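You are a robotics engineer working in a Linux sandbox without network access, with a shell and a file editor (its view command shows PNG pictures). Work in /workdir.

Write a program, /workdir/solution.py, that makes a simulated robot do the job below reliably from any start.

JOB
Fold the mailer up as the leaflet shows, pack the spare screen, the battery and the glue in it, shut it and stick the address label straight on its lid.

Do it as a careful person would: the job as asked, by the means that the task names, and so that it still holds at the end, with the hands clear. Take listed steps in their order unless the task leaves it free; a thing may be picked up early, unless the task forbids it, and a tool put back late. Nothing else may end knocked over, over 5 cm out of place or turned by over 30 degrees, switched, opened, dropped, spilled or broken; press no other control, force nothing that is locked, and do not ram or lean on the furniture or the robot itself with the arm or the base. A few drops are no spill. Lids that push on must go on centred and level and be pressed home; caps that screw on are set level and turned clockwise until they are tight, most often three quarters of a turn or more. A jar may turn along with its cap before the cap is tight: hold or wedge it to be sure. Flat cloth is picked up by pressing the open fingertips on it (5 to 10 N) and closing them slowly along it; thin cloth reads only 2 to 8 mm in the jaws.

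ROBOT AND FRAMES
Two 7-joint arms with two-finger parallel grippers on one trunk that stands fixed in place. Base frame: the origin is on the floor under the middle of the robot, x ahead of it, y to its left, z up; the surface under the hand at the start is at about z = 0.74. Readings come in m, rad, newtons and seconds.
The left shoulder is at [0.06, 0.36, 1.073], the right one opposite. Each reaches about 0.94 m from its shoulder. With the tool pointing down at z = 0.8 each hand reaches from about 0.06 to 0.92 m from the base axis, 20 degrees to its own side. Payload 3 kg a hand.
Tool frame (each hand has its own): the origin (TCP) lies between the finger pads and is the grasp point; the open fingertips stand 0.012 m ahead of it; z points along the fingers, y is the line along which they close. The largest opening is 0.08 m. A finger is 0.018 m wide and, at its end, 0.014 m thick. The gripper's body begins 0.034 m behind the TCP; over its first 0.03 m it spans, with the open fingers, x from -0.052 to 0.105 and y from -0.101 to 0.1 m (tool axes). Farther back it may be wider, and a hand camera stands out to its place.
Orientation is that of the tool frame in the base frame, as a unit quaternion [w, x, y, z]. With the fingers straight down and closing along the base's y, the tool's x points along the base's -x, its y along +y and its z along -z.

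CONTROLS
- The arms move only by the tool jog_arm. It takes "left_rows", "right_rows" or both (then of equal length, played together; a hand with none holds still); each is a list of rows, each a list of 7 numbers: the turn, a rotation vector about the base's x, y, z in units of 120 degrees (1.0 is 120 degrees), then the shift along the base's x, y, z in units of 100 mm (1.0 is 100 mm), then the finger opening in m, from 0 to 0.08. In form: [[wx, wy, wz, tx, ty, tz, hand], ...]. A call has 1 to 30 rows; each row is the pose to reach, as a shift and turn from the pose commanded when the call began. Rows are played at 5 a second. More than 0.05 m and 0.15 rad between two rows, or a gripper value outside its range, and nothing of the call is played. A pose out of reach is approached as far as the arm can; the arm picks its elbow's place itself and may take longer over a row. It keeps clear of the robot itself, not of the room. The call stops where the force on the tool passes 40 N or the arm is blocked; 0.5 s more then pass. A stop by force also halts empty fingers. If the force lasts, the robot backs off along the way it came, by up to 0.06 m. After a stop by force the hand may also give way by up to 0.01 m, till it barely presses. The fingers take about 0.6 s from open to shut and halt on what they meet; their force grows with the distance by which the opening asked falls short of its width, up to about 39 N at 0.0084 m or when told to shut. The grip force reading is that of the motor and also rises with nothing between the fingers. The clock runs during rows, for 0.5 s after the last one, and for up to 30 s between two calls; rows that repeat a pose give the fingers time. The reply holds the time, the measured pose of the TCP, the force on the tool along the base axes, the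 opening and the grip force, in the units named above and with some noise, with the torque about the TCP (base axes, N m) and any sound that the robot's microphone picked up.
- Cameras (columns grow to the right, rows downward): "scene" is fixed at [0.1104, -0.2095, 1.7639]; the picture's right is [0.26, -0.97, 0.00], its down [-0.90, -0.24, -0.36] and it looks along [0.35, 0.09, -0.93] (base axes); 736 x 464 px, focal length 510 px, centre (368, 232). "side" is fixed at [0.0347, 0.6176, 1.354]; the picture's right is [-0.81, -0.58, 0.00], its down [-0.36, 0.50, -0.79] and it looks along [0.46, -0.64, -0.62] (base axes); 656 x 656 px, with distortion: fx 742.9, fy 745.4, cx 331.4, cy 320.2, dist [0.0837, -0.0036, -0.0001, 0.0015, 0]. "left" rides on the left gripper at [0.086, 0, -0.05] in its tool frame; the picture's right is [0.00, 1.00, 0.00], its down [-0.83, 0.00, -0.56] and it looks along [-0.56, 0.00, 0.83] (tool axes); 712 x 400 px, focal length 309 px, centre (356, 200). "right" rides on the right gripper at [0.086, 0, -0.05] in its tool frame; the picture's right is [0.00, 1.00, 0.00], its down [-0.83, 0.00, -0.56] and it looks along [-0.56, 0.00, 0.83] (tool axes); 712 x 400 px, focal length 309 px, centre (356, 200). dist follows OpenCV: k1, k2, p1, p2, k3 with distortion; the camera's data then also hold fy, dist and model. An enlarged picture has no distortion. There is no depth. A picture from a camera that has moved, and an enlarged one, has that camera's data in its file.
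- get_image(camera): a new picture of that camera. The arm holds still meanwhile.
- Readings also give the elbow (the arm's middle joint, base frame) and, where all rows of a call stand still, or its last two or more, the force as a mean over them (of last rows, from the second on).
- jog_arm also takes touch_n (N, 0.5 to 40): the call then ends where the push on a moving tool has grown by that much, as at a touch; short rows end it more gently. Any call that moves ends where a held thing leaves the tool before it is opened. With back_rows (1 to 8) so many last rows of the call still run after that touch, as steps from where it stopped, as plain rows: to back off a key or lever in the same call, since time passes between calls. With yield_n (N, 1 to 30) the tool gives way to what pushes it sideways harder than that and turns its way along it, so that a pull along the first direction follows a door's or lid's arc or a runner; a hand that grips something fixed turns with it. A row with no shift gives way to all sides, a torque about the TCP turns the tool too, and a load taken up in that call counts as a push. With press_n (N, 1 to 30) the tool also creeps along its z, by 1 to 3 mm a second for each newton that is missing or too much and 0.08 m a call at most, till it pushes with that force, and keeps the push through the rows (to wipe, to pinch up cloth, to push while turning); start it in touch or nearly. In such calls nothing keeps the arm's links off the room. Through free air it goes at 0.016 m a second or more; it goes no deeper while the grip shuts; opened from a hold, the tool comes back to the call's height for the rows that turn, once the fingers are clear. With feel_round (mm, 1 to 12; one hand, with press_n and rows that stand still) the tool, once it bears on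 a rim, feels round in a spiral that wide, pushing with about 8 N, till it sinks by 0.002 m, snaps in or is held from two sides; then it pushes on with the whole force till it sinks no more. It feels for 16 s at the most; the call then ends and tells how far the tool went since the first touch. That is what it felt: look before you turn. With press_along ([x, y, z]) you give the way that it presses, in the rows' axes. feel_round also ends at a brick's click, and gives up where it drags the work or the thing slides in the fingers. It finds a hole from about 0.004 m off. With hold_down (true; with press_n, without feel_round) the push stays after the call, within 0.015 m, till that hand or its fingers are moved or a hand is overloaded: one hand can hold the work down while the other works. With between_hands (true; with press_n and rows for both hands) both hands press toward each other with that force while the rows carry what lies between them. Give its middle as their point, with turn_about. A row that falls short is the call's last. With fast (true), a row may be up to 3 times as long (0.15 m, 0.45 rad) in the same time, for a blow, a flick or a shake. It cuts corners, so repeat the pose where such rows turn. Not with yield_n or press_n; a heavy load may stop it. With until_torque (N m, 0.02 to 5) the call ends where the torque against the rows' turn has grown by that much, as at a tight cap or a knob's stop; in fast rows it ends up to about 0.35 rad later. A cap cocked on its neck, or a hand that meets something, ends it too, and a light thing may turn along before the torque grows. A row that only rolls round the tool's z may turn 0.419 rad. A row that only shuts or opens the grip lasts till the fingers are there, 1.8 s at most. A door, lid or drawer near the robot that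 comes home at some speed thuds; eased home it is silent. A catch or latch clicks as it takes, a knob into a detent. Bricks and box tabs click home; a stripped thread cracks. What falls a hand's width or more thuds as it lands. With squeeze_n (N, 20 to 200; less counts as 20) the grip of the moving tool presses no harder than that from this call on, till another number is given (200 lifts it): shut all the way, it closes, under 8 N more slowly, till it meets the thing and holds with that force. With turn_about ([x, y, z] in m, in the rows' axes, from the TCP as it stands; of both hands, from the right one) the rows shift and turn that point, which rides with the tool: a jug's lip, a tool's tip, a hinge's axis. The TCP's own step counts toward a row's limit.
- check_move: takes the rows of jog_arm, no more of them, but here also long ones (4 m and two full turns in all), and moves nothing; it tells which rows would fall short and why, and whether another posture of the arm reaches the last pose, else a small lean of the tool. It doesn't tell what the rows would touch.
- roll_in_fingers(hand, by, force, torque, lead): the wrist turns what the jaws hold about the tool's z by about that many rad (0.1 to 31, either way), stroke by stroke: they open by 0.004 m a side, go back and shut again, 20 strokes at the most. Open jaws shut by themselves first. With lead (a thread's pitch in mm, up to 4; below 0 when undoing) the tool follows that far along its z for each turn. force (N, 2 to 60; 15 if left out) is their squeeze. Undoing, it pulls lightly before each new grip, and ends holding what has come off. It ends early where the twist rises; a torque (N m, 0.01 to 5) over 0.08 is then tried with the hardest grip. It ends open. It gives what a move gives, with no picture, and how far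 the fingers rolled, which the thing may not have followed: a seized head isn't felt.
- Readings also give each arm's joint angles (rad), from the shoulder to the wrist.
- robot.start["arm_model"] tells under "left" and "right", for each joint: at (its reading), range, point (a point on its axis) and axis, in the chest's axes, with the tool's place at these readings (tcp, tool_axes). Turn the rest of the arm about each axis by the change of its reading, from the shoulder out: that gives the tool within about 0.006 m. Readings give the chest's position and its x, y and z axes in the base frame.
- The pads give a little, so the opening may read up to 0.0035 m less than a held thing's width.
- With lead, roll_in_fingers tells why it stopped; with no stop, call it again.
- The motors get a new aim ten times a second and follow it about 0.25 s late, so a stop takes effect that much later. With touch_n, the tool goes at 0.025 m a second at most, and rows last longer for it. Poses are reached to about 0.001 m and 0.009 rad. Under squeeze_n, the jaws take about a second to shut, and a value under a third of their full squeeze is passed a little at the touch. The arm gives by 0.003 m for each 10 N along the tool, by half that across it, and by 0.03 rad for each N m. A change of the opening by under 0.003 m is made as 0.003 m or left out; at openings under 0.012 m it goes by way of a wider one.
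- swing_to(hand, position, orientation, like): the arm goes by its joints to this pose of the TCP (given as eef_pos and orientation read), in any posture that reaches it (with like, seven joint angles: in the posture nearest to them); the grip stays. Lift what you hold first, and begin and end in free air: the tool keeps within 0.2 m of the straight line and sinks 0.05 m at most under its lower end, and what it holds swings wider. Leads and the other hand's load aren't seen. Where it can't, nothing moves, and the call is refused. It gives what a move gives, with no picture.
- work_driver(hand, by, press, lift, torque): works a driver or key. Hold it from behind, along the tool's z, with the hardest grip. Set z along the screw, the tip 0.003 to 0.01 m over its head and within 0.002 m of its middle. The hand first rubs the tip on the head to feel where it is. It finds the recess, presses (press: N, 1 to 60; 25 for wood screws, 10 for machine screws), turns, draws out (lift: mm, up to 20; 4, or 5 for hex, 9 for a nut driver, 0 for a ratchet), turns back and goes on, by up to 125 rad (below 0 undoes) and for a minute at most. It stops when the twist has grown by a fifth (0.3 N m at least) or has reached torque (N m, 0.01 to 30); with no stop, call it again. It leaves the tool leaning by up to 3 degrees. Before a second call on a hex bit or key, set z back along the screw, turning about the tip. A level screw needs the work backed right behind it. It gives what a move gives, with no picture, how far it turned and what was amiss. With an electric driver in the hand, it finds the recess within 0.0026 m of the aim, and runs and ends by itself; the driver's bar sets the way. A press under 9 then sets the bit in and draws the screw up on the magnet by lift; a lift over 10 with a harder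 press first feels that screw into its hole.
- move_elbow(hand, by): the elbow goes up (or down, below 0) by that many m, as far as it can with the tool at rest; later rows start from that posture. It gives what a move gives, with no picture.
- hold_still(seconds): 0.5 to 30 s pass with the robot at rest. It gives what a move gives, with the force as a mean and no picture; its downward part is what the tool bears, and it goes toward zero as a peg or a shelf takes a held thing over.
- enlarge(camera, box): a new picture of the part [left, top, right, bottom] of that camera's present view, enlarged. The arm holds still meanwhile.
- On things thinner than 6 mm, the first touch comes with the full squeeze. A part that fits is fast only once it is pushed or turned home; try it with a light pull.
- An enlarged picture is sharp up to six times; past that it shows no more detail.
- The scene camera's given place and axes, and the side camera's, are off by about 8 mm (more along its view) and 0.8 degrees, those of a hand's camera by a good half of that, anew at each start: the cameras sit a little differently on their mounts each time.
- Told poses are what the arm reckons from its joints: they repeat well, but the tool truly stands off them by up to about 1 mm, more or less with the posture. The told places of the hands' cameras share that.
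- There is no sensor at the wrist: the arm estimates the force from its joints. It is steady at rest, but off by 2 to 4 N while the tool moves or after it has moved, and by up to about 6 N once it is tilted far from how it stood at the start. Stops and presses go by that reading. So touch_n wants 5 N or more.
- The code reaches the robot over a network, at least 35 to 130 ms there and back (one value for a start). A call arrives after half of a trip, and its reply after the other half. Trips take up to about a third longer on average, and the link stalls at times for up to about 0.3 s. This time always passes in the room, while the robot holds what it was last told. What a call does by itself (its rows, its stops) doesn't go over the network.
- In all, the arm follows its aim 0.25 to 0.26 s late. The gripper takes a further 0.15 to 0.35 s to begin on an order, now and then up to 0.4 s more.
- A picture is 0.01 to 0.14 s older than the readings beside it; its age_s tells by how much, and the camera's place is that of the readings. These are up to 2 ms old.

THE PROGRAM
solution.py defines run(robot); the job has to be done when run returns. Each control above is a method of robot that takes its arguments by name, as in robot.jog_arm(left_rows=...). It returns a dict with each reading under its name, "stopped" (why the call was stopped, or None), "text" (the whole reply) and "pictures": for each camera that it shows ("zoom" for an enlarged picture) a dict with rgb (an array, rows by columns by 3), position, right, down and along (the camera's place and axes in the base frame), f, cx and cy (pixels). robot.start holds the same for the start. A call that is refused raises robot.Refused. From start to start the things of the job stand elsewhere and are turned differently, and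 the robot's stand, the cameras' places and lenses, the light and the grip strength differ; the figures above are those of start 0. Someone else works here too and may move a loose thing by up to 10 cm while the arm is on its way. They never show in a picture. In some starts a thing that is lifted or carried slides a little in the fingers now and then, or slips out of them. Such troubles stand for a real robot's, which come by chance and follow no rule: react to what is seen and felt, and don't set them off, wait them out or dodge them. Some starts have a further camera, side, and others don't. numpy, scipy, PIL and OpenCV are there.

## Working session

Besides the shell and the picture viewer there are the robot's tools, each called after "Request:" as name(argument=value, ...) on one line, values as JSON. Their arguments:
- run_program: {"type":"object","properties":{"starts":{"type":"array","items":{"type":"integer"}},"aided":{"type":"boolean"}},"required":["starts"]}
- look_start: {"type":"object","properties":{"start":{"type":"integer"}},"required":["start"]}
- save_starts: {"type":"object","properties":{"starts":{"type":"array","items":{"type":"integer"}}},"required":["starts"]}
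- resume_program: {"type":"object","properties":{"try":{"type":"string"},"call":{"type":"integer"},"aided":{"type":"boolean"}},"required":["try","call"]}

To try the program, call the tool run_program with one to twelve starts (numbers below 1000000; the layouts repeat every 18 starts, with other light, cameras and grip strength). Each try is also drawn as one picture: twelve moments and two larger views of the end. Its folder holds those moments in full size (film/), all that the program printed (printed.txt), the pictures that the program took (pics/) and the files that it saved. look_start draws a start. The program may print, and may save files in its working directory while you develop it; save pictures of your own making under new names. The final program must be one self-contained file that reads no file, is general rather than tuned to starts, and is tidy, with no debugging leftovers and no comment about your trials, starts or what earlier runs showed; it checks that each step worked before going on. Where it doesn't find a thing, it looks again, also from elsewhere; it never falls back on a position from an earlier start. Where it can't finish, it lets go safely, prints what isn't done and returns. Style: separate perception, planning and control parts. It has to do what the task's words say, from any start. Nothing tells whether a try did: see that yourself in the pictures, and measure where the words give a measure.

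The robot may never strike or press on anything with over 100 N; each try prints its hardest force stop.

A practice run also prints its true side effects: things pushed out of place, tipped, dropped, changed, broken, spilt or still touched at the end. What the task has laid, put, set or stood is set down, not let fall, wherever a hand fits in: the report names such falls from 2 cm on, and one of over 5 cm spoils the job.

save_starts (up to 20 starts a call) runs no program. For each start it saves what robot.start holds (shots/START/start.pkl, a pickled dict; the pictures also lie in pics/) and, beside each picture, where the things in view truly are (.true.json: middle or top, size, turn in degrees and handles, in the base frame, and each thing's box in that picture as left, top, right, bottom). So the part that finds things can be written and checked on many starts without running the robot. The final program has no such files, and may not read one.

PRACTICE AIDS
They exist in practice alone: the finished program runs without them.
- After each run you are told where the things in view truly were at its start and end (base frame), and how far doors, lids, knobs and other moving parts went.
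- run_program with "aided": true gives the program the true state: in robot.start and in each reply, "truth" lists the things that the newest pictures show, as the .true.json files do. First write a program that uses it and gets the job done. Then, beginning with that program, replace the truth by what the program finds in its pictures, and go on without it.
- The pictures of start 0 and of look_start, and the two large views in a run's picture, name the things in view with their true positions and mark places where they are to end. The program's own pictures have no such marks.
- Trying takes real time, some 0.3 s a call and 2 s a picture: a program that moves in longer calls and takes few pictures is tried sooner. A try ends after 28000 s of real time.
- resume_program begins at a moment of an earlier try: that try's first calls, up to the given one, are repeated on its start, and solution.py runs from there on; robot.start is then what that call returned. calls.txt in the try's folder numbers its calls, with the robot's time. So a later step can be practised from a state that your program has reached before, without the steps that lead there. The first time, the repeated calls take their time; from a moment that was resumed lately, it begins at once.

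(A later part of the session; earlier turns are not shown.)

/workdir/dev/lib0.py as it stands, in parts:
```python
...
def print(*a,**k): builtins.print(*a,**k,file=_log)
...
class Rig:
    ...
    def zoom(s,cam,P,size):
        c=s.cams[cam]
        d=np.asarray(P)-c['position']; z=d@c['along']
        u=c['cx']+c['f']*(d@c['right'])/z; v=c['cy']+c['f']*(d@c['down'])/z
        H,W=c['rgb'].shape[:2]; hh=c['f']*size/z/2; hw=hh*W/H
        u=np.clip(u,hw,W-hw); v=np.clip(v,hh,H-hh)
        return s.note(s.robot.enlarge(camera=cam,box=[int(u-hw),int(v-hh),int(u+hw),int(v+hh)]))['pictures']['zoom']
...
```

Request:
run_program(starts=[92,93,94,95,96,97])

```text
start 92: the program ran to its end; ended at 1455 s after 705 calls; force stops 0; side effects: none; picture: runs/222_start92/film.png
truly, at the start (base frame, m): mailer middle [0.545, -0.087, 0.741], turned -106.0 degrees; spare screen middle [0.489, 0.268, 0.748], turned -91.0 degrees; mailer inside top [0.549, -0.088, 0.743], turned -106.0 degrees; battery middle [0.759, 0.155, 0.748], turned 168.0 degrees; glue middle [0.662, 0.393, 0.749], turned 37.0 degrees; address label middle [0.553, -0.402, 0.815], turned -57.0 degrees; mailer right wall top middle [0.502, -0.238, 0.741], turned to -0.0 degrees (shut 90.0, open 0.0); mailer right outer wall middle [0.512, -0.203, 0.741], turned to -0.0 degrees (shut 90.0, open 0.0); mailer right inner wall middle [0.493, -0.271, 0.741], turned to -0.0 degrees (shut 90.0, open 0.0); mailer right back ear middle [0.593, -0.211, 0.741], turned to 0.0 degrees (shut 90.0, open 0.0); mailer right front ear middle [0.439, -0.167, 0.741], turned to -0.0 degrees (shut 90.0, open 0.0); label feeder middle [0.587, -0.379, 0.777], turned -57.0 degrees; mailer right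 lid wing middle [0.672, -0.228, 0.741], turned to 0.0 degrees (shut 90.0, open 0.0); mailer back wall middle [0.624, -0.109, 0.741], turned to -0.0 degrees (shut 90.0, open 0.0); mailer front wall middle [0.467, -0.065, 0.741], turned to 0.0 degrees (shut 90.0, open 0.0); mailer lid middle [0.7, -0.131, 0.741], turned to -0.0 degrees (shut 90.0, open 0.0)
truly, at the end (base frame, m): mailer middle [0.519, 0.036, 0.741], turned -92.0 degrees; spare screen middle [0.52, 0.037, 0.751], turned -92.0 degrees; mailer inside top [0.523, 0.036, 0.743], turned -92.0 degrees; battery middle [0.521, 0.035, 0.767], turned 88.0 degrees; glue middle [0.52, 0.035, 0.784], turned 88.0 degrees; address label middle [0.518, 0.034, 0.806], turned -93.0 degrees; mailer left wall top middle [0.522, 0.121, 0.806], turned to 90.7 degrees (shut 90.0, open 0.0); mailer left front ear middle [0.494, 0.122, 0.773], turned to 89.4 degrees (shut 90.0, open 0.0); mailer left lid wing middle [0.524, 0.113, 0.781], turned to 89.9 degrees (shut 90.0, open 0.0); mailer left outer wall middle [0.522, 0.124, 0.774], turned to 89.6 degrees (shut 90.0, open 0.0); mailer left inner wall middle [0.522, 0.117, 0.775], turned to 88.7 degrees (shut 90.0, open 0.0); label feeder middle [0.587, -0.379, 0.777], turned -57.0 degrees; mailer left back ear middle [0.549, 0.12, 0.772], turned to 89.4 degrees (shut 90.0, open 0.0); mailer right wall top middle [0.516, -0.049, 0.806], turned to 90.5 degrees (shut 90.0, open 0.0); mailer lid middle [0.519, 0.036, 0.804], turned to 91.5 degrees (shut 90.0, open 0.0); mailer right front ear middle [0.488, -0.048, 0.773], turned to 89.4 degrees (shut 90.0, open 0.0)
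truly, parts that move: mailer right wall top turns from 90 (shut) to 0 (open) degrees: -0 at the start, -1 to 92.7 on the way, 90.5 at the end; mailer right outer wall turns from 90 (shut) to 0 (open) degrees: -0 at the start, -0.1 to 90.5 on the way, 89.6 at the end; mailer right inner wall turns from 90 (shut) to 0 (open) degrees: -0 at the start, -0 to 140.7 on the way, 88.9 at the end; mailer right back ear turns from 90 (shut) to 0 (open) degrees: 0 at the start, -40.6 to 145.1 on the way, 89.4 at the end; mailer right front ear turns from 90 (shut) to 0 (open) degrees: -0 at the start, -45.2 to 154.7 on the way, 89.4 at the end; mailer right lid wing turns from 90 (shut) to 0 (open) degrees: 0 at the start, 0 to 151.8 on the way, 90.4 at the end; mailer back wall turns from 90 (shut) to 0 (open) degrees: -0 at the start, -0 to 151.2 on the way, 91.2 at the end; mailer front wall turns from 90 (shut) to 0 (open) degrees: 0 at the start, 0 to 148.5 on the way, 89.2 at the end
Drawing back, as the spare screen has slipped
The mailer is folded, packed, shut and labelled.

start 93: the program ran to its end; ended at 1467 s after 675 calls; force stops 0; side effects: none; picture: runs/222_start93/film.png
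truly, at the start (base frame, m): mailer middle [0.685, -0.036, 0.741], turned 130.0 degrees; spare screen middle [0.485, 0.183, 0.748], turned 38.0 degrees; mailer inside top [0.682, -0.038, 0.743], turned 130.0 degrees; battery middle [0.709, 0.175, 0.748], turned -41.0 degrees; glue middle [0.554, 0.331, 0.749], turned -89.0 degrees; address label middle [0.53, -0.467, 0.815], turned -95.0 degrees; mailer tuck flap middle [0.502, -0.187, 0.741], turned to -0.0 degrees (shut 90.0, open 0.0); mailer left lid wing middle [0.626, -0.216, 0.741], turned to 0.0 degrees (shut 90.0, open 0.0); mailer lid middle [0.561, -0.139, 0.741], turned to -0.0 degrees (shut 90.0, open 0.0); mailer left back ear middle [0.692, -0.169, 0.741], turned to 0.0 degrees (shut 90.0, open 0.0); mailer back wall middle [0.622, -0.088, 0.741], turned to -0.0 degrees (shut 90.0, open 0.0); mailer right lid wing middle [0.497, -0.061, 0.741], turned to 0.0 degrees (shut 90.0, open 0.0); mailer right inner wall middle [0.563, 0.112, 0.741], turned to -0.0 degrees (shut 90.0, open 0.0); mailer right wall top middle [0.585, 0.085, 0.741], turned to -0.0 degrees (shut 90.0, open 0.0); label feeder middle [0.571, -0.47, 0.777], turned -95.0 degrees; mailer right front ear middle [0.679, 0.097, 0.741], turned to -0.0 degrees (shut 90.0, open 0.0)
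truly, at the end (base frame, m): mailer middle [0.485, 0.026, 0.741], turned -90.0 degrees; spare screen middle [0.486, 0.031, 0.751], turned 90.0 degrees; mailer inside top [0.489, 0.026, 0.743], turned -90.0 degrees; battery middle [0.487, 0.026, 0.767], turned -90.0 degrees; glue middle [0.487, 0.025, 0.784], turned -90.0 degrees; address label middle [0.486, 0.029, 0.806], turned -91.0 degrees; mailer left wall top middle [0.484, 0.111, 0.807], turned to 89.9 degrees (shut 90.0, open 0.0); mailer left lid wing middle [0.486, 0.103, 0.781], turned to 90.5 degrees (shut 90.0, open 0.0); mailer left outer wall middle [0.484, 0.115, 0.774], turned to 89.6 degrees (shut 90.0, open 0.0); mailer left front ear middle [0.456, 0.111, 0.773], turned to 89.4 degrees (shut 90.0, open 0.0); mailer left inner wall middle [0.484, 0.108, 0.775], turned to 89.5 degrees (shut 90.0, open 0.0); mailer right wall top middle [0.485, -0.059, 0.807], turned to 89.5 degrees (shut 90.0, open 0.0); mailer left back ear middle [0.511, 0.111, 0.772], turned to 89.4 degrees (shut 90.0, open 0.0); mailer lid middle [0.485, 0.026, 0.804], turned to 91.5 degrees (shut 90.0, open 0.0); mailer right outer wall middle [0.485, -0.062, 0.774], turned to 89.6 degrees (shut 90.0, open 0.0); mailer right front ear middle [0.457, -0.059, 0.773], turned to 89.4 degrees (shut 90.0, open 0.0)
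truly, parts that move: mailer tuck flap turns from 90 (shut) to 0 (open) degrees: -0 at the start, -0.1 to 112.9 on the way, 88.1 at the end; mailer left lid wing turns from 90 (shut) to 0 (open) degrees: 0 at the start, 0 to 153.9 on the way, 90.5 at the end; mailer lid turns from 90 (shut) to 0 (open) degrees: -0 at the start, -103.7 to 91.5 on the way, 91.5 at the end; mailer left back ear turns from 90 (shut) to 0 (open) degrees: 0 at the start, -36.2 to 150.8 on the way, 89.4 at the end; mailer back wall turns from 90 (shut) to 0 (open) degrees: -0 at the start, -0 to 150.2 on the way, 91.2 at the end; mailer right lid wing turns from 90 (shut) to 0 (open) degrees: 0 at the start, 0 to 151.6 on the way, 89.1 at the end; mailer right inner wall turns from 90 (shut) to 0 (open) degrees: -0 at the start, -0 to 140.6 on the way, 89.9 at the end; mailer right wall top turns from 90 (shut) to 0 (open) degrees: -0 at the start, -1 to 91.7 on the way, 89.5 at the end
Drawing back, as a move was cut short: stopped in row 18 (left hand): the held thing left the tool
The mailer is folded, packed, shut and labelled.

start 94: the program ran to its end; ended at 1447 s after 669 calls; force stops 0; side effects: none; picture: runs/222_start94/film.png
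truly, at the start (base frame, m): mailer middle [0.56, -0.055, 0.741], turned -9.0 degrees; spare screen middle [0.46, 0.245, 0.748], turned 136.0 degrees; mailer inside top [0.56, -0.051, 0.743], turned -9.0 degrees; battery middle [0.589, 0.327, 0.748], turned 67.0 degrees; glue middle [0.672, 0.209, 0.749], turned -19.0 degrees; address label middle [0.508, -0.436, 0.815], turned -61.0 degrees; mailer front wall middle [0.547, -0.135, 0.741], turned to 0.0 degrees (shut 90.0, open 0.0); mailer left front ear middle [0.443, -0.118, 0.741], turned to -0.0 degrees (shut 90.0, open 0.0); mailer right front ear middle [0.653, -0.15, 0.741], turned to -0.0 degrees (shut 90.0, open 0.0); mailer left outer wall middle [0.44, -0.037, 0.741], turned to -0.0 degrees (shut 90.0, open 0.0); mailer left wall top middle [0.405, -0.031, 0.741], turned to -0.0 degrees (shut 90.0, open 0.0); label feeder middle [0.544, -0.416, 0.777], turned -61.0 degrees; mailer tuck flap middle [0.596, 0.18, 0.741], turned to -0.0 degrees (shut 90.0, open 0.0); mailer left lid wing middle [0.485, 0.119, 0.741], turned to 0.0 degrees (shut 90.0, open 0.0); mailer right outer wall middle [0.679, -0.073, 0.741], turned to -0.0 degrees (shut 90.0, open 0.0); mailer left inner wall middle [0.37, -0.026, 0.741], turned to -0.0 degrees (shut 90.0, open 0.0)
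truly, at the end (base frame, m): mailer middle [0.471, 0.019, 0.741], turned -89.0 degrees; spare screen middle [0.472, 0.023, 0.751], turned 90.0 degrees; mailer inside top [0.475, 0.019, 0.743], turned -89.0 degrees; battery middle [0.473, 0.02, 0.767], turned 90.0 degrees; glue middle [0.473, 0.019, 0.784], turned -89.0 degrees; address label middle [0.468, 0.021, 0.806], turned -89.0 degrees; mailer left wall top middle [0.469, 0.104, 0.807], turned to 89.4 degrees (shut 90.0, open 0.0); mailer right wall top middle [0.472, -0.066, 0.807], turned to 90.1 degrees (shut 90.0, open 0.0); mailer left outer wall middle [0.469, 0.107, 0.774], turned to 89.6 degrees (shut 90.0, open 0.0); mailer left lid wing middle [0.472, 0.096, 0.781], turned to 89.8 degrees (shut 90.0, open 0.0); label feeder middle [0.544, -0.416, 0.777], turned -60.0 degrees; mailer left front ear middle [0.441, 0.104, 0.773], turned to 89.4 degrees (shut 90.0, open 0.0); mailer left inner wall middle [0.469, 0.1, 0.775], turned to 89.9 degrees (shut 90.0, open 0.0); mailer left back ear middle [0.496, 0.104, 0.772], turned to 89.4 degrees (shut 90.0, open 0.0); mailer right outer wall middle [0.472, -0.07, 0.774], turned to 89.6 degrees (shut 90.0, open 0.0); mailer right lid wing middle [0.474, -0.058, 0.781], turned to 89.6 degrees (shut 90.0, open 0.0)
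truly, parts that move: mailer front wall turns from 90 (shut) to 0 (open) degrees: 0 at the start, 0 to 151.5 on the way, 89.2 at the end; mailer left front ear turns from 90 (shut) to 0 (open) degrees: -0 at the start, -56.4 to 150.1 on the way, 89.4 at the end; mailer right front ear turns from 90 (shut) to 0 (open) degrees: -0 at the start, -49.7 to 156 on the way, 89.4 at the end; mailer left outer wall turns from 90 (shut) to 0 (open) degrees: -0 at the start, -0.3 to 90.5 on the way, 89.6 at the end; mailer left wall top turns from 90 (shut) to 0 (open) degrees: -0 at the start, -0.6 to 92 on the way, 89.4 at the end; mailer tuck flap turns from 90 (shut) to 0 (open) degrees: -0 at the start, -0.1 to 114.6 on the way, 88.1 at the end; mailer left lid wing turns from 90 (shut) to 0 (open) degrees: 0 at the start, 0 to 155.3 on the way, 89.8 at the end; mailer right outer wall turns from 90 (shut) to 0 (open) degrees: -0 at the start, -0.1 to 90.5 on the way, 89.6 at the end
The mailer is folded, packed, shut and labelled.

start 95: the program ran to its end; ended at 1321 s after 627 calls; force stops 1, the hardest at 40 N; side effects: none; picture: runs/222_start95/film.png
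truly, at the start (base frame, m): mailer middle [0.67, -0.112, 0.741], turned 68.0 degrees; spare screen middle [0.399, 0.184, 0.748], turned -177.0 degrees; mailer inside top [0.666, -0.111, 0.743], turned 68.0 degrees; battery middle [0.572, 0.224, 0.748], turned 61.0 degrees; glue middle [0.724, 0.252, 0.749], turned 98.0 degrees; address label middle [0.578, -0.385, 0.815], turned -112.0 degrees; mailer left lid wing middle [0.483, -0.145, 0.741], turned to 0.0 degrees (shut 90.0, open 0.0); mailer left back ear middle [0.556, -0.181, 0.741], turned to 0.0 degrees (shut 90.0, open 0.0); mailer left outer wall middle [0.624, -0.224, 0.741], turned to -0.0 degrees (shut 90.0, open 0.0); mailer left wall top middle [0.611, -0.258, 0.741], turned to -0.0 degrees (shut 90.0, open 0.0); mailer left inner wall middle [0.598, -0.29, 0.741], turned to -0.0 degrees (shut 90.0, open 0.0); mailer lid middle [0.52, -0.052, 0.741], turned to -0.0 degrees (shut 90.0, open 0.0); mailer back wall middle [0.594, -0.082, 0.741], turned to -0.0 degrees (shut 90.0, open 0.0); mailer tuck flap middle [0.45, -0.023, 0.741], turned to -0.0 degrees (shut 90.0, open 0.0); label feeder middle [0.616, -0.401, 0.777], turned -112.0 degrees; mailer left front ear middle [0.704, -0.241, 0.741], turned to -0.0 degrees (shut 90.0, open 0.0)
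truly, at the end (base frame, m): mailer middle [0.489, 0.018, 0.741], turned -90.0 degrees; spare screen middle [0.49, 0.022, 0.751], turned 90.0 degrees; mailer inside top [0.493, 0.018, 0.743], turned -90.0 degrees; battery middle [0.492, 0.018, 0.767], turned 90.0 degrees; address label middle [0.488, 0.018, 0.806], turned -90.0 degrees; mailer left wall top middle [0.49, 0.103, 0.807], turned to 89.1 degrees (shut 90.0, open 0.0); mailer right wall top middle [0.489, -0.067, 0.806], turned to 90.4 degrees (shut 90.0, open 0.0); mailer left outer wall middle [0.49, 0.106, 0.774], turned to 89.6 degrees (shut 90.0, open 0.0); mailer left lid wing middle [0.492, 0.095, 0.781], turned to 90.8 degrees (shut 90.0, open 0.0); mailer left front ear middle [0.462, 0.103, 0.773], turned to 89.4 degrees (shut 90.0, open 0.0); mailer left inner wall middle [0.49, 0.099, 0.775], turned to 90.3 degrees (shut 90.0, open 0.0); mailer left back ear middle [0.517, 0.103, 0.772], turned to 89.4 degrees (shut 90.0, open 0.0); mailer right outer wall middle [0.489, -0.071, 0.774], turned to 89.6 degrees (shut 90.0, open 0.0); mailer right lid wing middle [0.491, -0.059, 0.781], turned to 89.1 degrees (shut 90.0, open 0.0); mailer right front ear middle [0.461, -0.067, 0.773], turned to 89.4 degrees (shut 90.0, open 0.0); mailer right inner wall middle [0.489, -0.063, 0.775], turned to 88.9 degrees (shut 90.0, open 0.0)
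truly, parts that move: mailer left lid wing turns from 90 (shut) to 0 (open) degrees: 0 at the start, 0 to 153.9 on the way, 90.8 at the end; mailer left back ear turns from 90 (shut) to 0 (open) degrees: 0 at the start, -40.3 to 150.4 on the way, 89.4 at the end; mailer left outer wall turns from 90 (shut) to 0 (open) degrees: -0 at the start, -0.1 to 90.5 on the way, 89.6 at the end; mailer left wall top turns from 90 (shut) to 0 (open) degrees: -0 at the start, -0.6 to 92.6 on the way, 89.1 at the end; mailer left inner wall turns from 90 (shut) to 0 (open) degrees: -0 at the start, -0 to 140.8 on the way, 90.3 at the end; mailer lid turns from 90 (shut) to 0 (open) degrees: -0 at the start, -104 to 91.5 on the way, 91.5 at the end; mailer back wall turns from 90 (shut) to 0 (open) degrees: -0 at the start, -0 to 151.1 on the way, 91.2 at the end; mailer tuck flap turns from 90 (shut) to 0 (open) degrees: -0 at the start, -0.1 to 115.1 on the way, 88.1 at the end
The mailer is folded, packed, shut and labelled.

start 96: the program ran to its end; ended at 1500 s after 747 calls; force stops 0; side effects: none; picture: runs/222_start96/film.png
truly, at the start (base frame, m): mailer middle [0.531, -0.107, 0.741], turned -126.0 degrees; spare screen middle [0.491, 0.115, 0.748], turned -160.0 degrees; mailer inside top [0.534, -0.109, 0.743], turned -126.0 degrees; battery middle [0.584, 0.305, 0.748], turned 9.0 degrees; glue middle [0.658, 0.202, 0.749], turned 57.0 degrees; address label middle [0.657, -0.429, 0.815], turned -108.0 degrees; mailer right back ear middle [0.532, -0.24, 0.741], turned to 0.0 degrees (shut 90.0, open 0.0); mailer right outer wall middle [0.459, -0.204, 0.741], turned to -0.0 degrees (shut 90.0, open 0.0); mailer back wall middle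 [0.596, -0.155, 0.741], turned to -0.0 degrees (shut 90.0, open 0.0); mailer right wall top middle [0.438, -0.233, 0.741], turned to -0.0 degrees (shut 90.0, open 0.0); mailer right lid wing middle [0.6, -0.283, 0.741], turned to 0.0 degrees (shut 90.0, open 0.0); mailer right inner wall middle [0.417, -0.261, 0.741], turned to -0.0 degrees (shut 90.0, open 0.0); mailer lid middle [0.661, -0.203, 0.741], turned to -0.0 degrees (shut 90.0, open 0.0); mailer right front ear middle [0.403, -0.145, 0.741], turned to -0.0 degrees (shut 90.0, open 0.0); mailer front wall middle [0.465, -0.059, 0.741], turned to 0.0 degrees (shut 90.0, open 0.0); mailer left back ear middle [0.658, -0.069, 0.741], turned to 0.0 degrees (shut 90.0, open 0.0)
truly, at the end (base frame, m): mailer middle [0.48, 0.03, 0.741], turned -88.0 degrees; spare screen middle [0.481, 0.034, 0.751], turned -87.0 degrees; mailer inside top [0.484, 0.031, 0.743], turned -88.0 degrees; battery middle [0.482, 0.032, 0.767], turned -88.0 degrees; glue middle [0.483, 0.03, 0.784], turned 93.0 degrees; address label middle [0.48, 0.03, 0.806], turned -88.0 degrees; mailer left wall top middle [0.476, 0.116, 0.807], turned to 90.0 degrees (shut 90.0, open 0.0); mailer left outer wall middle [0.476, 0.119, 0.774], turned to 89.6 degrees (shut 90.0, open 0.0); mailer left lid wing middle [0.479, 0.106, 0.781], turned to 92.2 degrees (shut 90.0, open 0.0); mailer left front ear middle [0.448, 0.114, 0.773], turned to 89.4 degrees (shut 90.0, open 0.0); mailer left inner wall middle [0.476, 0.112, 0.775], turned to 89.3 degrees (shut 90.0, open 0.0); mailer left back ear middle [0.503, 0.117, 0.772], turned to 89.4 degrees (shut 90.0, open 0.0); mailer right wall top middle [0.483, -0.055, 0.806], turned to 91.3 degrees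 (shut 90.0, open 0.0); mailer lid middle [0.48, 0.03, 0.804], turned to 91.5 degrees (shut 90.0, open 0.0); mailer right outer wall middle [0.484, -0.058, 0.774], turned to 89.6 degrees (shut 90.0, open 0.0); mailer right front ear middle [0.455, -0.056, 0.773], turned to 89.4 degrees (shut 90.0, open 0.0)
truly, parts that move: mailer right back ear turns from 90 (shut) to 0 (open) degrees: 0 at the start, -34.6 to 152.5 on the way, 89.4 at the end; mailer right outer wall turns from 90 (shut) to 0 (open) degrees: -0 at the start, -0.1 to 90.5 on the way, 89.6 at the end; mailer back wall turns from 90 (shut) to 0 (open) degrees: -0 at the start, -0 to 149.8 on the way, 91.2 at the end; mailer right wall top turns from 90 (shut) to 0 (open) degrees: -0 at the start, -1.2 to 93.5 on the way, 91.3 at the end; mailer right lid wing turns from 90 (shut) to 0 (open) degrees: 0 at the start, 0 to 153.3 on the way, 90.2 at the end; mailer right inner wall turns from 90 (shut) to 0 (open) degrees: -0 at the start, -0 to 140.2 on the way, 88 at the end; mailer lid turns from 90 (shut) to 0 (open) degrees: -0 at the start, -102.2 to 91.5 on the way, 91.5 at the end; mailer right front ear turns from 90 (shut) to 0 (open) degrees: -0 at the start, -44.6 to 154.6 on the way, 89.4 at the end
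Drawing back, as a move was cut short: stopped in row 1 (left hand): the held thing left the tool
Drawing back, as a move was cut short: stopped in row 8 (left hand): the held thing left the tool
The mailer is folded, packed, shut and labelled.

start 97: the program ran to its end; ended at 1323 s after 633 calls; force stops 0; side effects: none; picture: runs/222_start97/film.png
truly, at the start (base frame, m): mailer middle [0.464, -0.197, 0.741], turned -74.0 degrees; spare screen middle [0.684, 0.207, 0.748], turned 54.0 degrees; mailer inside top [0.467, -0.196, 0.743], turned -74.0 degrees; battery middle [0.449, 0.296, 0.748], turned -163.0 degrees; glue middle [0.647, 0.075, 0.749], turned -172.0 degrees; address label middle [0.627, -0.396, 0.815], turned -88.0 degrees; mailer front wall middle [0.386, -0.22, 0.741], turned to 0.0 degrees (shut 90.0, open 0.0); mailer right outer wall middle [0.497, -0.314, 0.741], turned to -0.0 degrees (shut 90.0, open 0.0); mailer left inner wall middle [0.41, -0.013, 0.741], turned to -0.0 degrees (shut 90.0, open 0.0); mailer right front ear middle [0.416, -0.322, 0.741], turned to -0.0 degrees (shut 90.0, open 0.0); mailer back wall middle [0.542, -0.175, 0.741], turned to -0.0 degrees (shut 90.0, open 0.0); mailer right back ear middle [0.57, -0.277, 0.741], turned to 0.0 degrees (shut 90.0, open 0.0); mailer right wall top middle [0.507, -0.348, 0.741], turned to -0.0 degrees (shut 90.0, open 0.0); mailer left wall top middle [0.42, -0.047, 0.741], turned to -0.0 degrees (shut 90.0, open 0.0); mailer left back ear middle [0.511, -0.073, 0.741], turned to 0.0 degrees (shut 90.0, open 0.0); mailer left lid wing middle [0.59, -0.056, 0.741], turned to 0.0 degrees (shut 90.0, open 0.0)
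truly, at the end (base frame, m): mailer middle [0.484, 0.029, 0.741], turned -89.0 degrees; spare screen middle [0.484, 0.031, 0.751], turned 91.0 degrees; mailer inside top [0.488, 0.029, 0.743], turned -89.0 degrees; battery middle [0.485, 0.027, 0.767], turned -90.0 degrees; glue middle [0.485, 0.026, 0.784], turned 91.0 degrees; address label middle [0.483, 0.03, 0.806], turned -90.0 degrees; mailer left wall top middle [0.482, 0.114, 0.806], turned to 90.9 degrees (shut 90.0, open 0.0); mailer left lid wing middle [0.485, 0.106, 0.781], turned to 89.1 degrees (shut 90.0, open 0.0); mailer left outer wall middle [0.482, 0.117, 0.774], turned to 89.6 degrees (shut 90.0, open 0.0); mailer left front ear middle [0.454, 0.113, 0.773], turned to 89.4 degrees (shut 90.0, open 0.0); mailer left inner wall middle [0.482, 0.11, 0.775], turned to 88.4 degrees (shut 90.0, open 0.0); mailer right wall top middle [0.485, -0.057, 0.807], turned to 90.1 degrees (shut 90.0, open 0.0); mailer left back ear middle [0.509, 0.114, 0.772], turned to 89.4 degrees (shut 90.0, open 0.0); mailer lid middle [0.484, 0.029, 0.804], turned to 91.5 degrees (shut 90.0, open 0.0); mailer right outer wall middle [0.485, -0.06, 0.774], turned to 89.6 degrees (shut 90.0, open 0.0); mailer right front ear middle [0.457, -0.057, 0.773], turned to 89.4 degrees (shut 90.0, open 0.0)
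truly, parts that move: mailer front wall turns from 90 (shut) to 0 (open) degrees: 0 at the start, 0 to 151.5 on the way, 89.2 at the end; mailer right outer wall turns from 90 (shut) to 0 (open) degrees: -0 at the start, -0.1 to 90.5 on the way, 89.6 at the end; mailer left inner wall turns from 90 (shut) to 0 (open) degrees: -0 at the start, -0 to 140 on the way, 88.4 at the end; mailer right front ear turns from 90 (shut) to 0 (open) degrees: -0 at the start, -45.8 to 155.7 on the way, 89.4 at the end; mailer back wall turns from 90 (shut) to 0 (open) degrees: -0 at the start, -0.1 to 151 on the way, 91.2 at the end; mailer right back ear turns from 90 (shut) to 0 (open) degrees: 0 at the start, -39.6 to 150.5 on the way, 89.4 at the end; mailer right wall top turns from 90 (shut) to 0 (open) degrees: -0 at the start, -0.7 to 92.1 on the way, 90.1 at the end; mailer left wall top turns from 90 (shut) to 0 (open) degrees: -0 at the start, -0.5 to 93.3 on the way, 90.9 at the end
The mailer is folded, packed, shut and labelled.
```

```bash
cd /workdir; for d in runs/222_*; do echo $d; cat $d/printed.txt | cut -c1-200; done
```

```text
runs/222_start92
Drawing back, as the spare screen has slipped
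The mailer is folded, packed, shut and labelled.
runs/222_start93
Drawing back, as a move was cut short: stopped in row 18 (left hand): the held thing left the tool
The mailer is folded, packed, shut and labelled.
runs/222_start94
The mailer is folded, packed, shut and labelled.
runs/222_start95
The mailer is folded, packed, shut and labelled.
runs/222_start96
Drawing back, as a move was cut short: stopped in row 1 (left hand): the held thing left the tool
Drawing back, as a move was cut short: stopped in row 8 (left hand): the held thing left the tool
The mailer is folded, packed, shut and labelled.
runs/222_start97
The mailer is folded, packed, shut and labelled.
```

View /workdir/runs/222_start95/film.png

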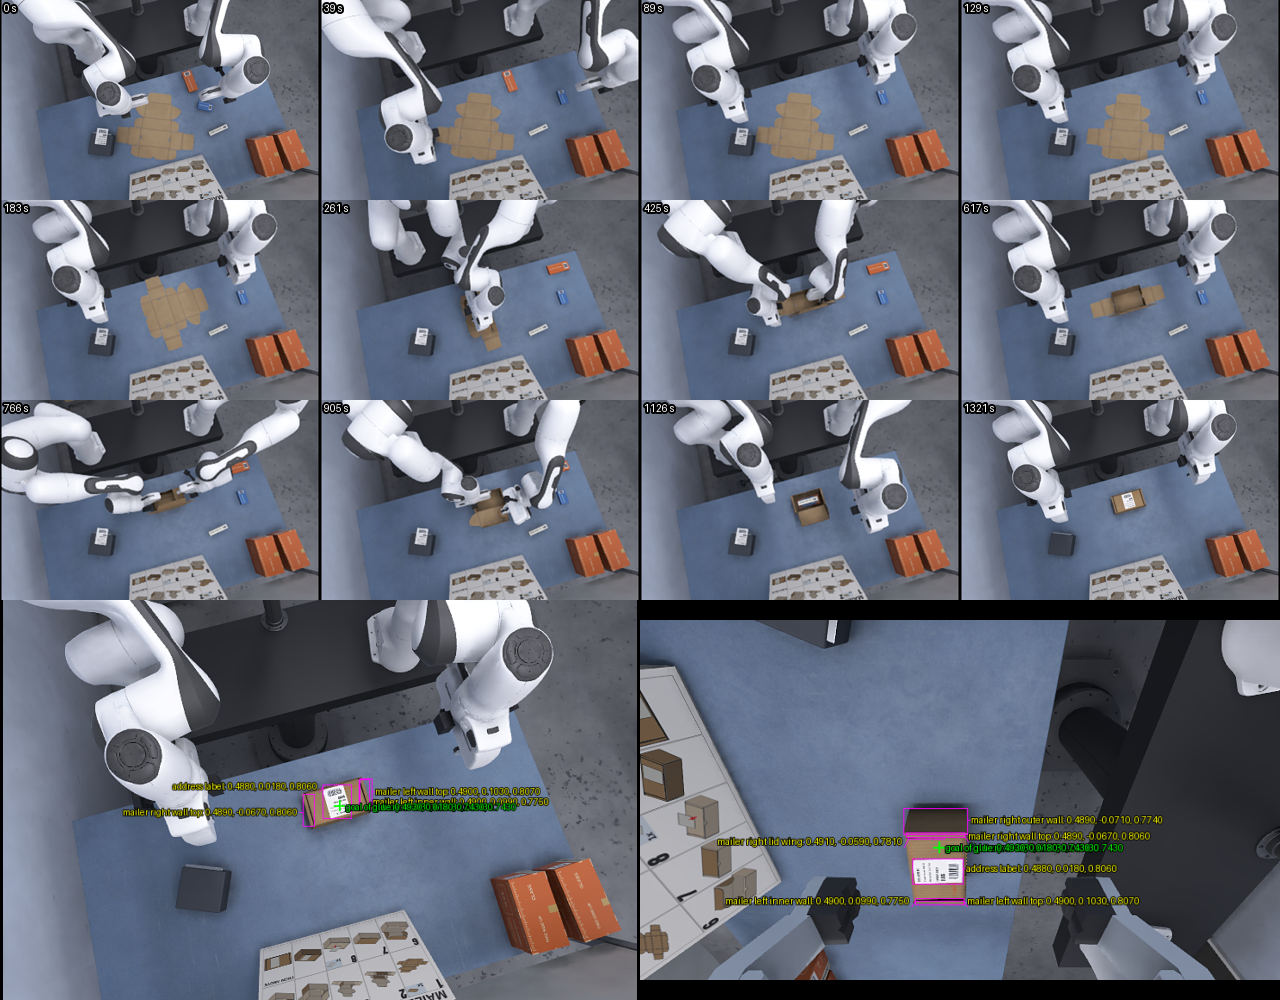

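```bash
cd /workdir; cat > exp/ends.py <<'E'
import sys,glob,os,numpy as np,cv2
from PIL import Image
# for each try of a run: the look before the lid is shut, and the last look
run=sys.argv[1]; ims=[]
for F in sorted(glob.glob(f'/workdir/runs/{run}_start*'),key=lambda f:int(f.split('start')[-1])):
    fs=[f for f in sorted(glob.glob(F+'/pics/*_right.png'),key=lambda f:int(os.path.basename(f).split('_')[0]))]
    row=[]
    for f in (fs[-10],fs[-1]):
        im=np.array(Image.open(f).convert('RGB'))[20:330,170:540]; row.append(im)
    im=np.ascontiguousarray(np.hstack(row)); cv2.putText(im,F.split('start')[-1],(5,25),0,0.9,(255,255,0),2); ims.append(im)
ims+= [ims[0]*0]*(len(ims)%2)
Image.fromarray(np.vstack([np.hstack(ims[i:i+2]) for i in range(0,len(ims),2)])).save('/tmp/m.png')
E
python3 exp/ends.py 222
```

```text
(no output)
```

View /tmp/m.png

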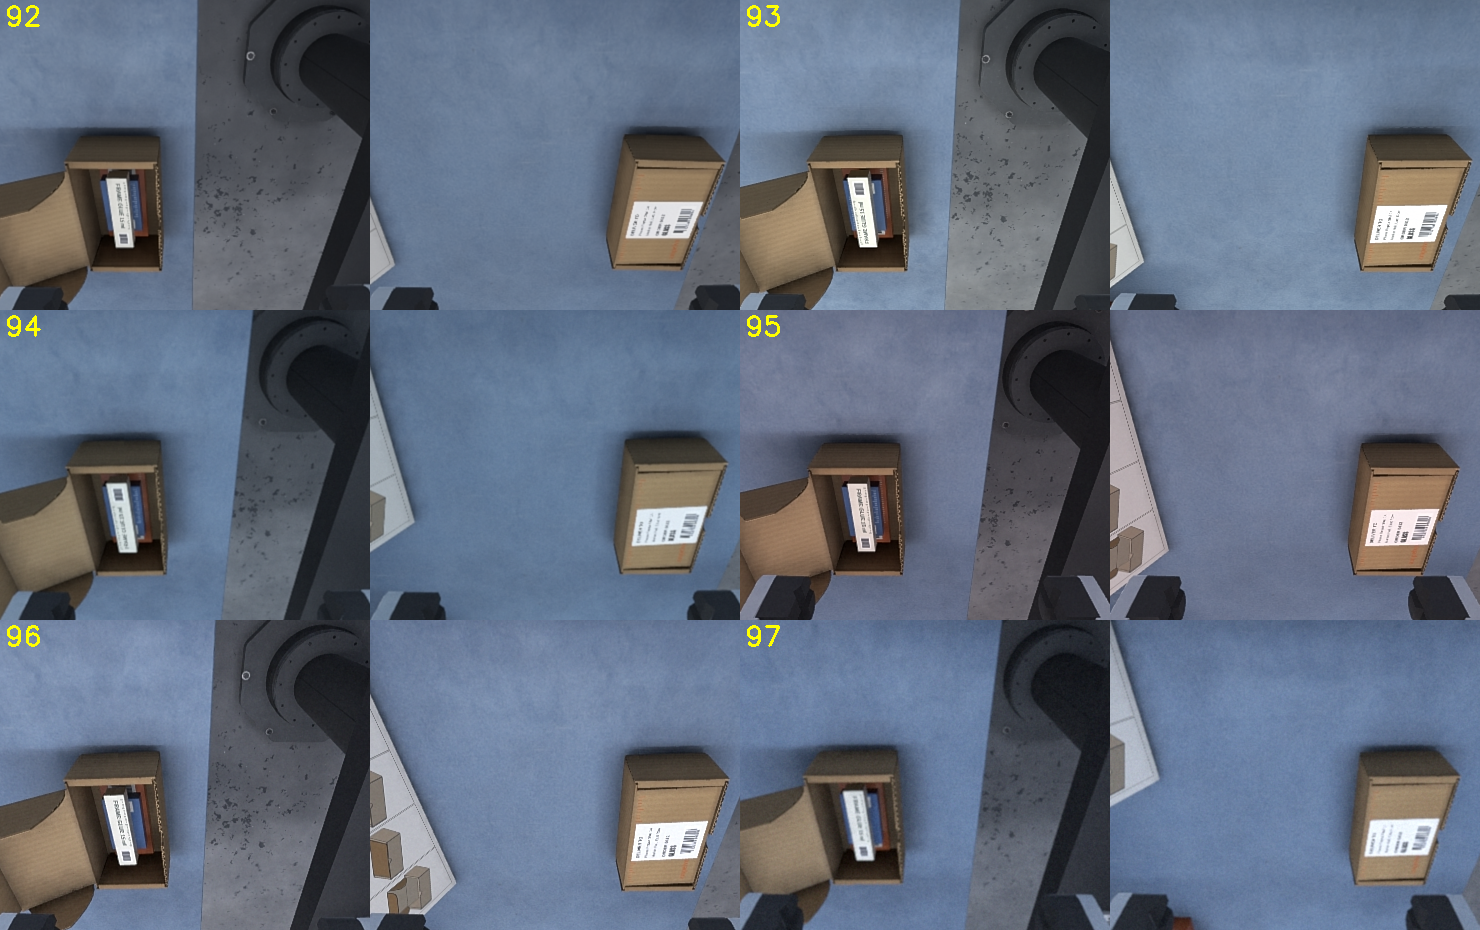

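```bash
cd /workdir; ls runs | head -30 | tr '\n' ' '; find runs -name "*zoom*png" | head -20; ls pics dev | head -40
```

```text
002_start13 003_start0 004_start1 005_start1 006_start1 007_start1 008_start1 009_start1 010_start1 011_start1 012_start1 013_start1 014_start1 015_start1 016_start1 017_start1 018_start1 019_start8 020_start8 021_start8 022_start8 023_start8 024_start8 025_start8 026_start8 027_start8 028_start8 029_start8 030_start14 031_start14 runs/007_start1/pics/043_zoom.png
runs/144_start9/pics/420_zoom.png
runs/080_start14/pics/158_zoom.png
runs/084_start14/pics/203_zoom.png
runs/084_start14/pics/192_zoom.png
runs/141_start9/pics/420_zoom.png
runs/141_start9/pics/418_zoom.png
runs/141_start9/pics/422_zoom.png
runs/141_start9/pics/424_zoom.png
runs/005_start1/pics/017_zoom.png
runs/062_start14/pics/130_zoom.png
runs/150_start5/pics/580_zoom.png
runs/150_start5/pics/585_zoom.png
runs/150_start5/pics/578_zoom.png
runs/150_start5/pics/576_zoom.png
runs/092_start14/pics/317_zoom.png
runs/092_start14/pics/303_zoom.png
runs/092_start14/pics/309_zoom.png
runs/092_start14/pics/313_zoom.png
runs/092_start14/pics/320_zoom.png
dev:
e1.py
e10.py
e11.py
e12.py
e13.py
e14.py
e15.py
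e16.py
e17.py
e18.py
e2.py
e3.py
e4.py
e5.py
e6.py
e7.py
e8.py
e9.py
lib0.py
model.py
w1.py
w10.py
w11.py
w12.py
w13.py
w14.py
w2.py
w3.py
w4.py
w5.py
w6.py
w7.py
w8.py
w9.py
x1.py
x2.py
x3.py
x4.py
x5.py
```

```bash
cd /workdir; ls runs/002_start13/pics runs/003_start0/pics | head -60 | tr '\n' ' '; python3 - <<'E'
from PIL import Image
im=Image.open('/workdir/runs/213_start88/pics/074_left.png'); a=im.crop((400,150,712,400)).resize((936,750),Image.LANCZOS)
im=Image.open('/workdir/runs/213_start88/pics/095_left.png'); b=im.crop((400,150,712,400)).resize((936,750),Image.LANCZOS)
o=Image.new('RGB',(1872,750)); o.paste(a,(0,0)); o.paste(b,(936,0)); o.save('/tmp/m.png')
E
```

```text
runs/002_start13/pics: 000_left.json 000_left.png 000_right.json 000_right.png 000_scene.json 000_scene.png 000_side.json 000_side.png 001_zoom.json 001_zoom.png 002_zoom.json 002_zoom.png 003_zoom.json 003_zoom.png 004_zoom.json 004_zoom.png 007_side.json 007_side.png  runs/003_start0/pics: 000_left.json 000_left.png 000_right.json 000_right.png 000_scene.json 000_scene.png 000_side.json 000_side.png 002_zoom.json 002_zoom.png 003_zoom.json 003_zoom.png 004_zoom.json 004_zoom.png 005_zoom.json 005_zoom.png 006_zoom.json 006_zoom.png 009_zoom.json 009_zoom.png 010_zoom.json 010_zoom.png 012_zoom.json 012_zoom.png 013_zoom.json 013_zoom.png 016_zoom.json 016_zoom.png 017_zoom.json 017_zoom.png 
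```

View /tmp/m.png

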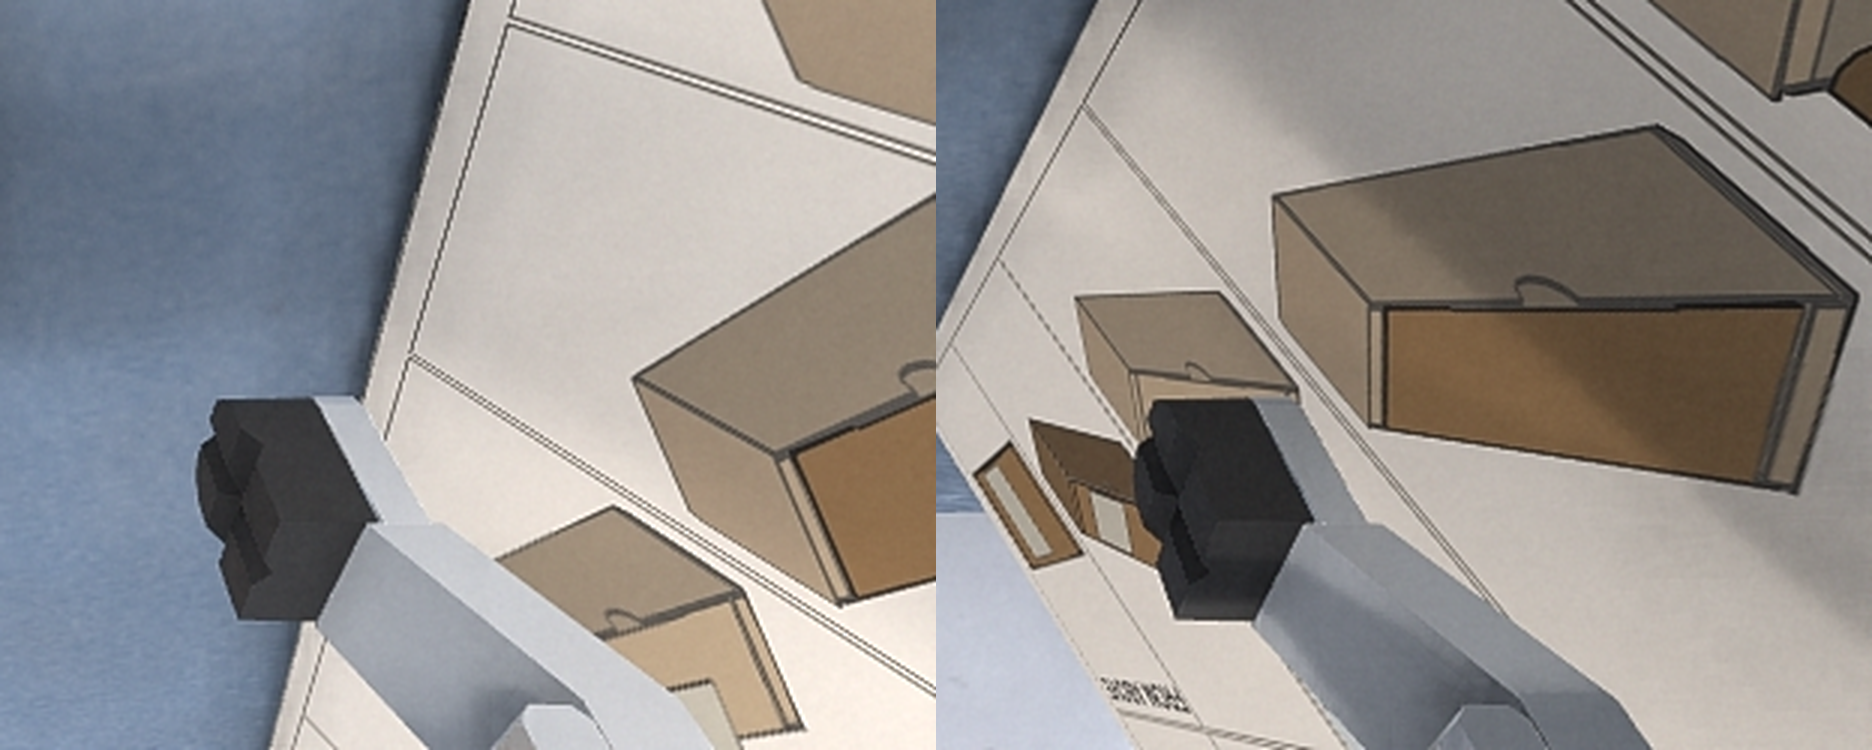

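```bash
cd /workdir; python3 - <<'E'
from PIL import Image
import glob
fs=sorted(glob.glob('/workdir/runs/003_start0/pics/*zoom.png'))
o=Image.new('RGB',(1600,900))
for i,f in enumerate(fs[:12]):
    im=Image.open(f); print(f[-12:],im.size); im.thumbnail((400,300)); o.paste(im,(i%4*400,i//4*300))
o.save('/tmp/m.png')
E
```

```text
002_zoom.png (736, 464)
003_zoom.png (736, 464)
004_zoom.png (736, 464)
005_zoom.png (736, 464)
006_zoom.png (736, 464)
009_zoom.png (656, 656)
010_zoom.png (656, 656)
012_zoom.png (656, 656)
013_zoom.png (656, 656)
016_zoom.png (656, 656)
017_zoom.png (656, 656)
```

View /tmp/m.png

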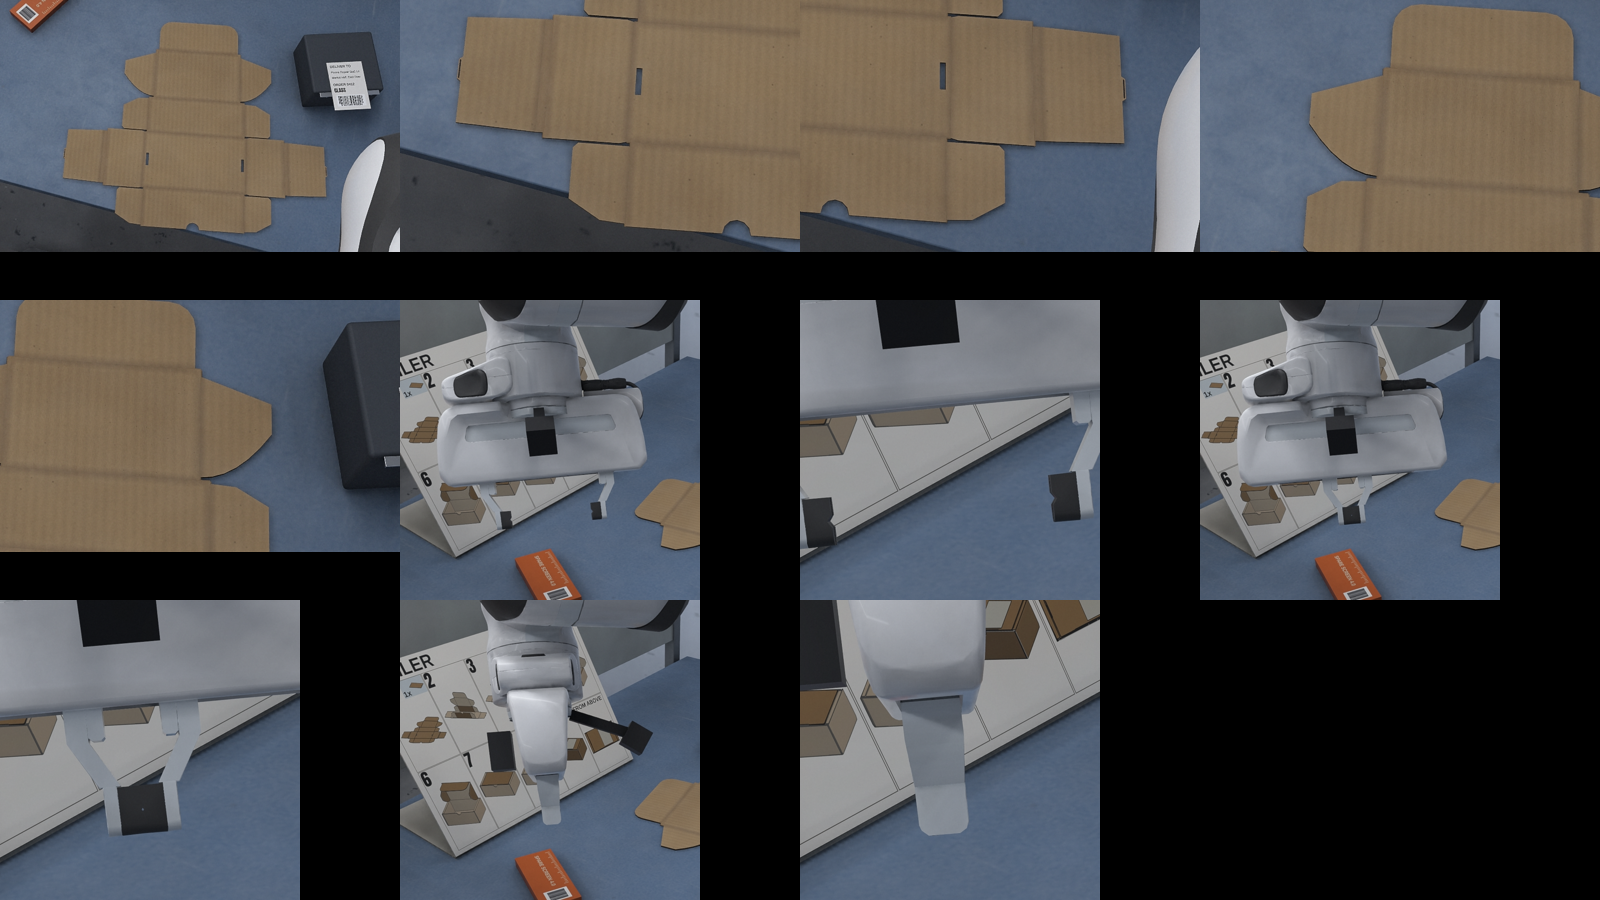

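```bash
cd /workdir; python3 - <<'E'
from PIL import Image
import glob
fs=sorted(glob.glob('/workdir/runs/002_start13/pics/*zoom.png'))
o=Image.new('RGB',(1472,1312))
for i,f in enumerate(fs[:4]):
    im=Image.open(f); print(f[-12:],im.size); o.paste(im,(i%2*736,i//2*656))
o.save('/tmp/m.png')
E
```

```text
001_zoom.png (736, 464)
002_zoom.png (736, 464)
003_zoom.png (736, 464)
004_zoom.png (736, 464)
```

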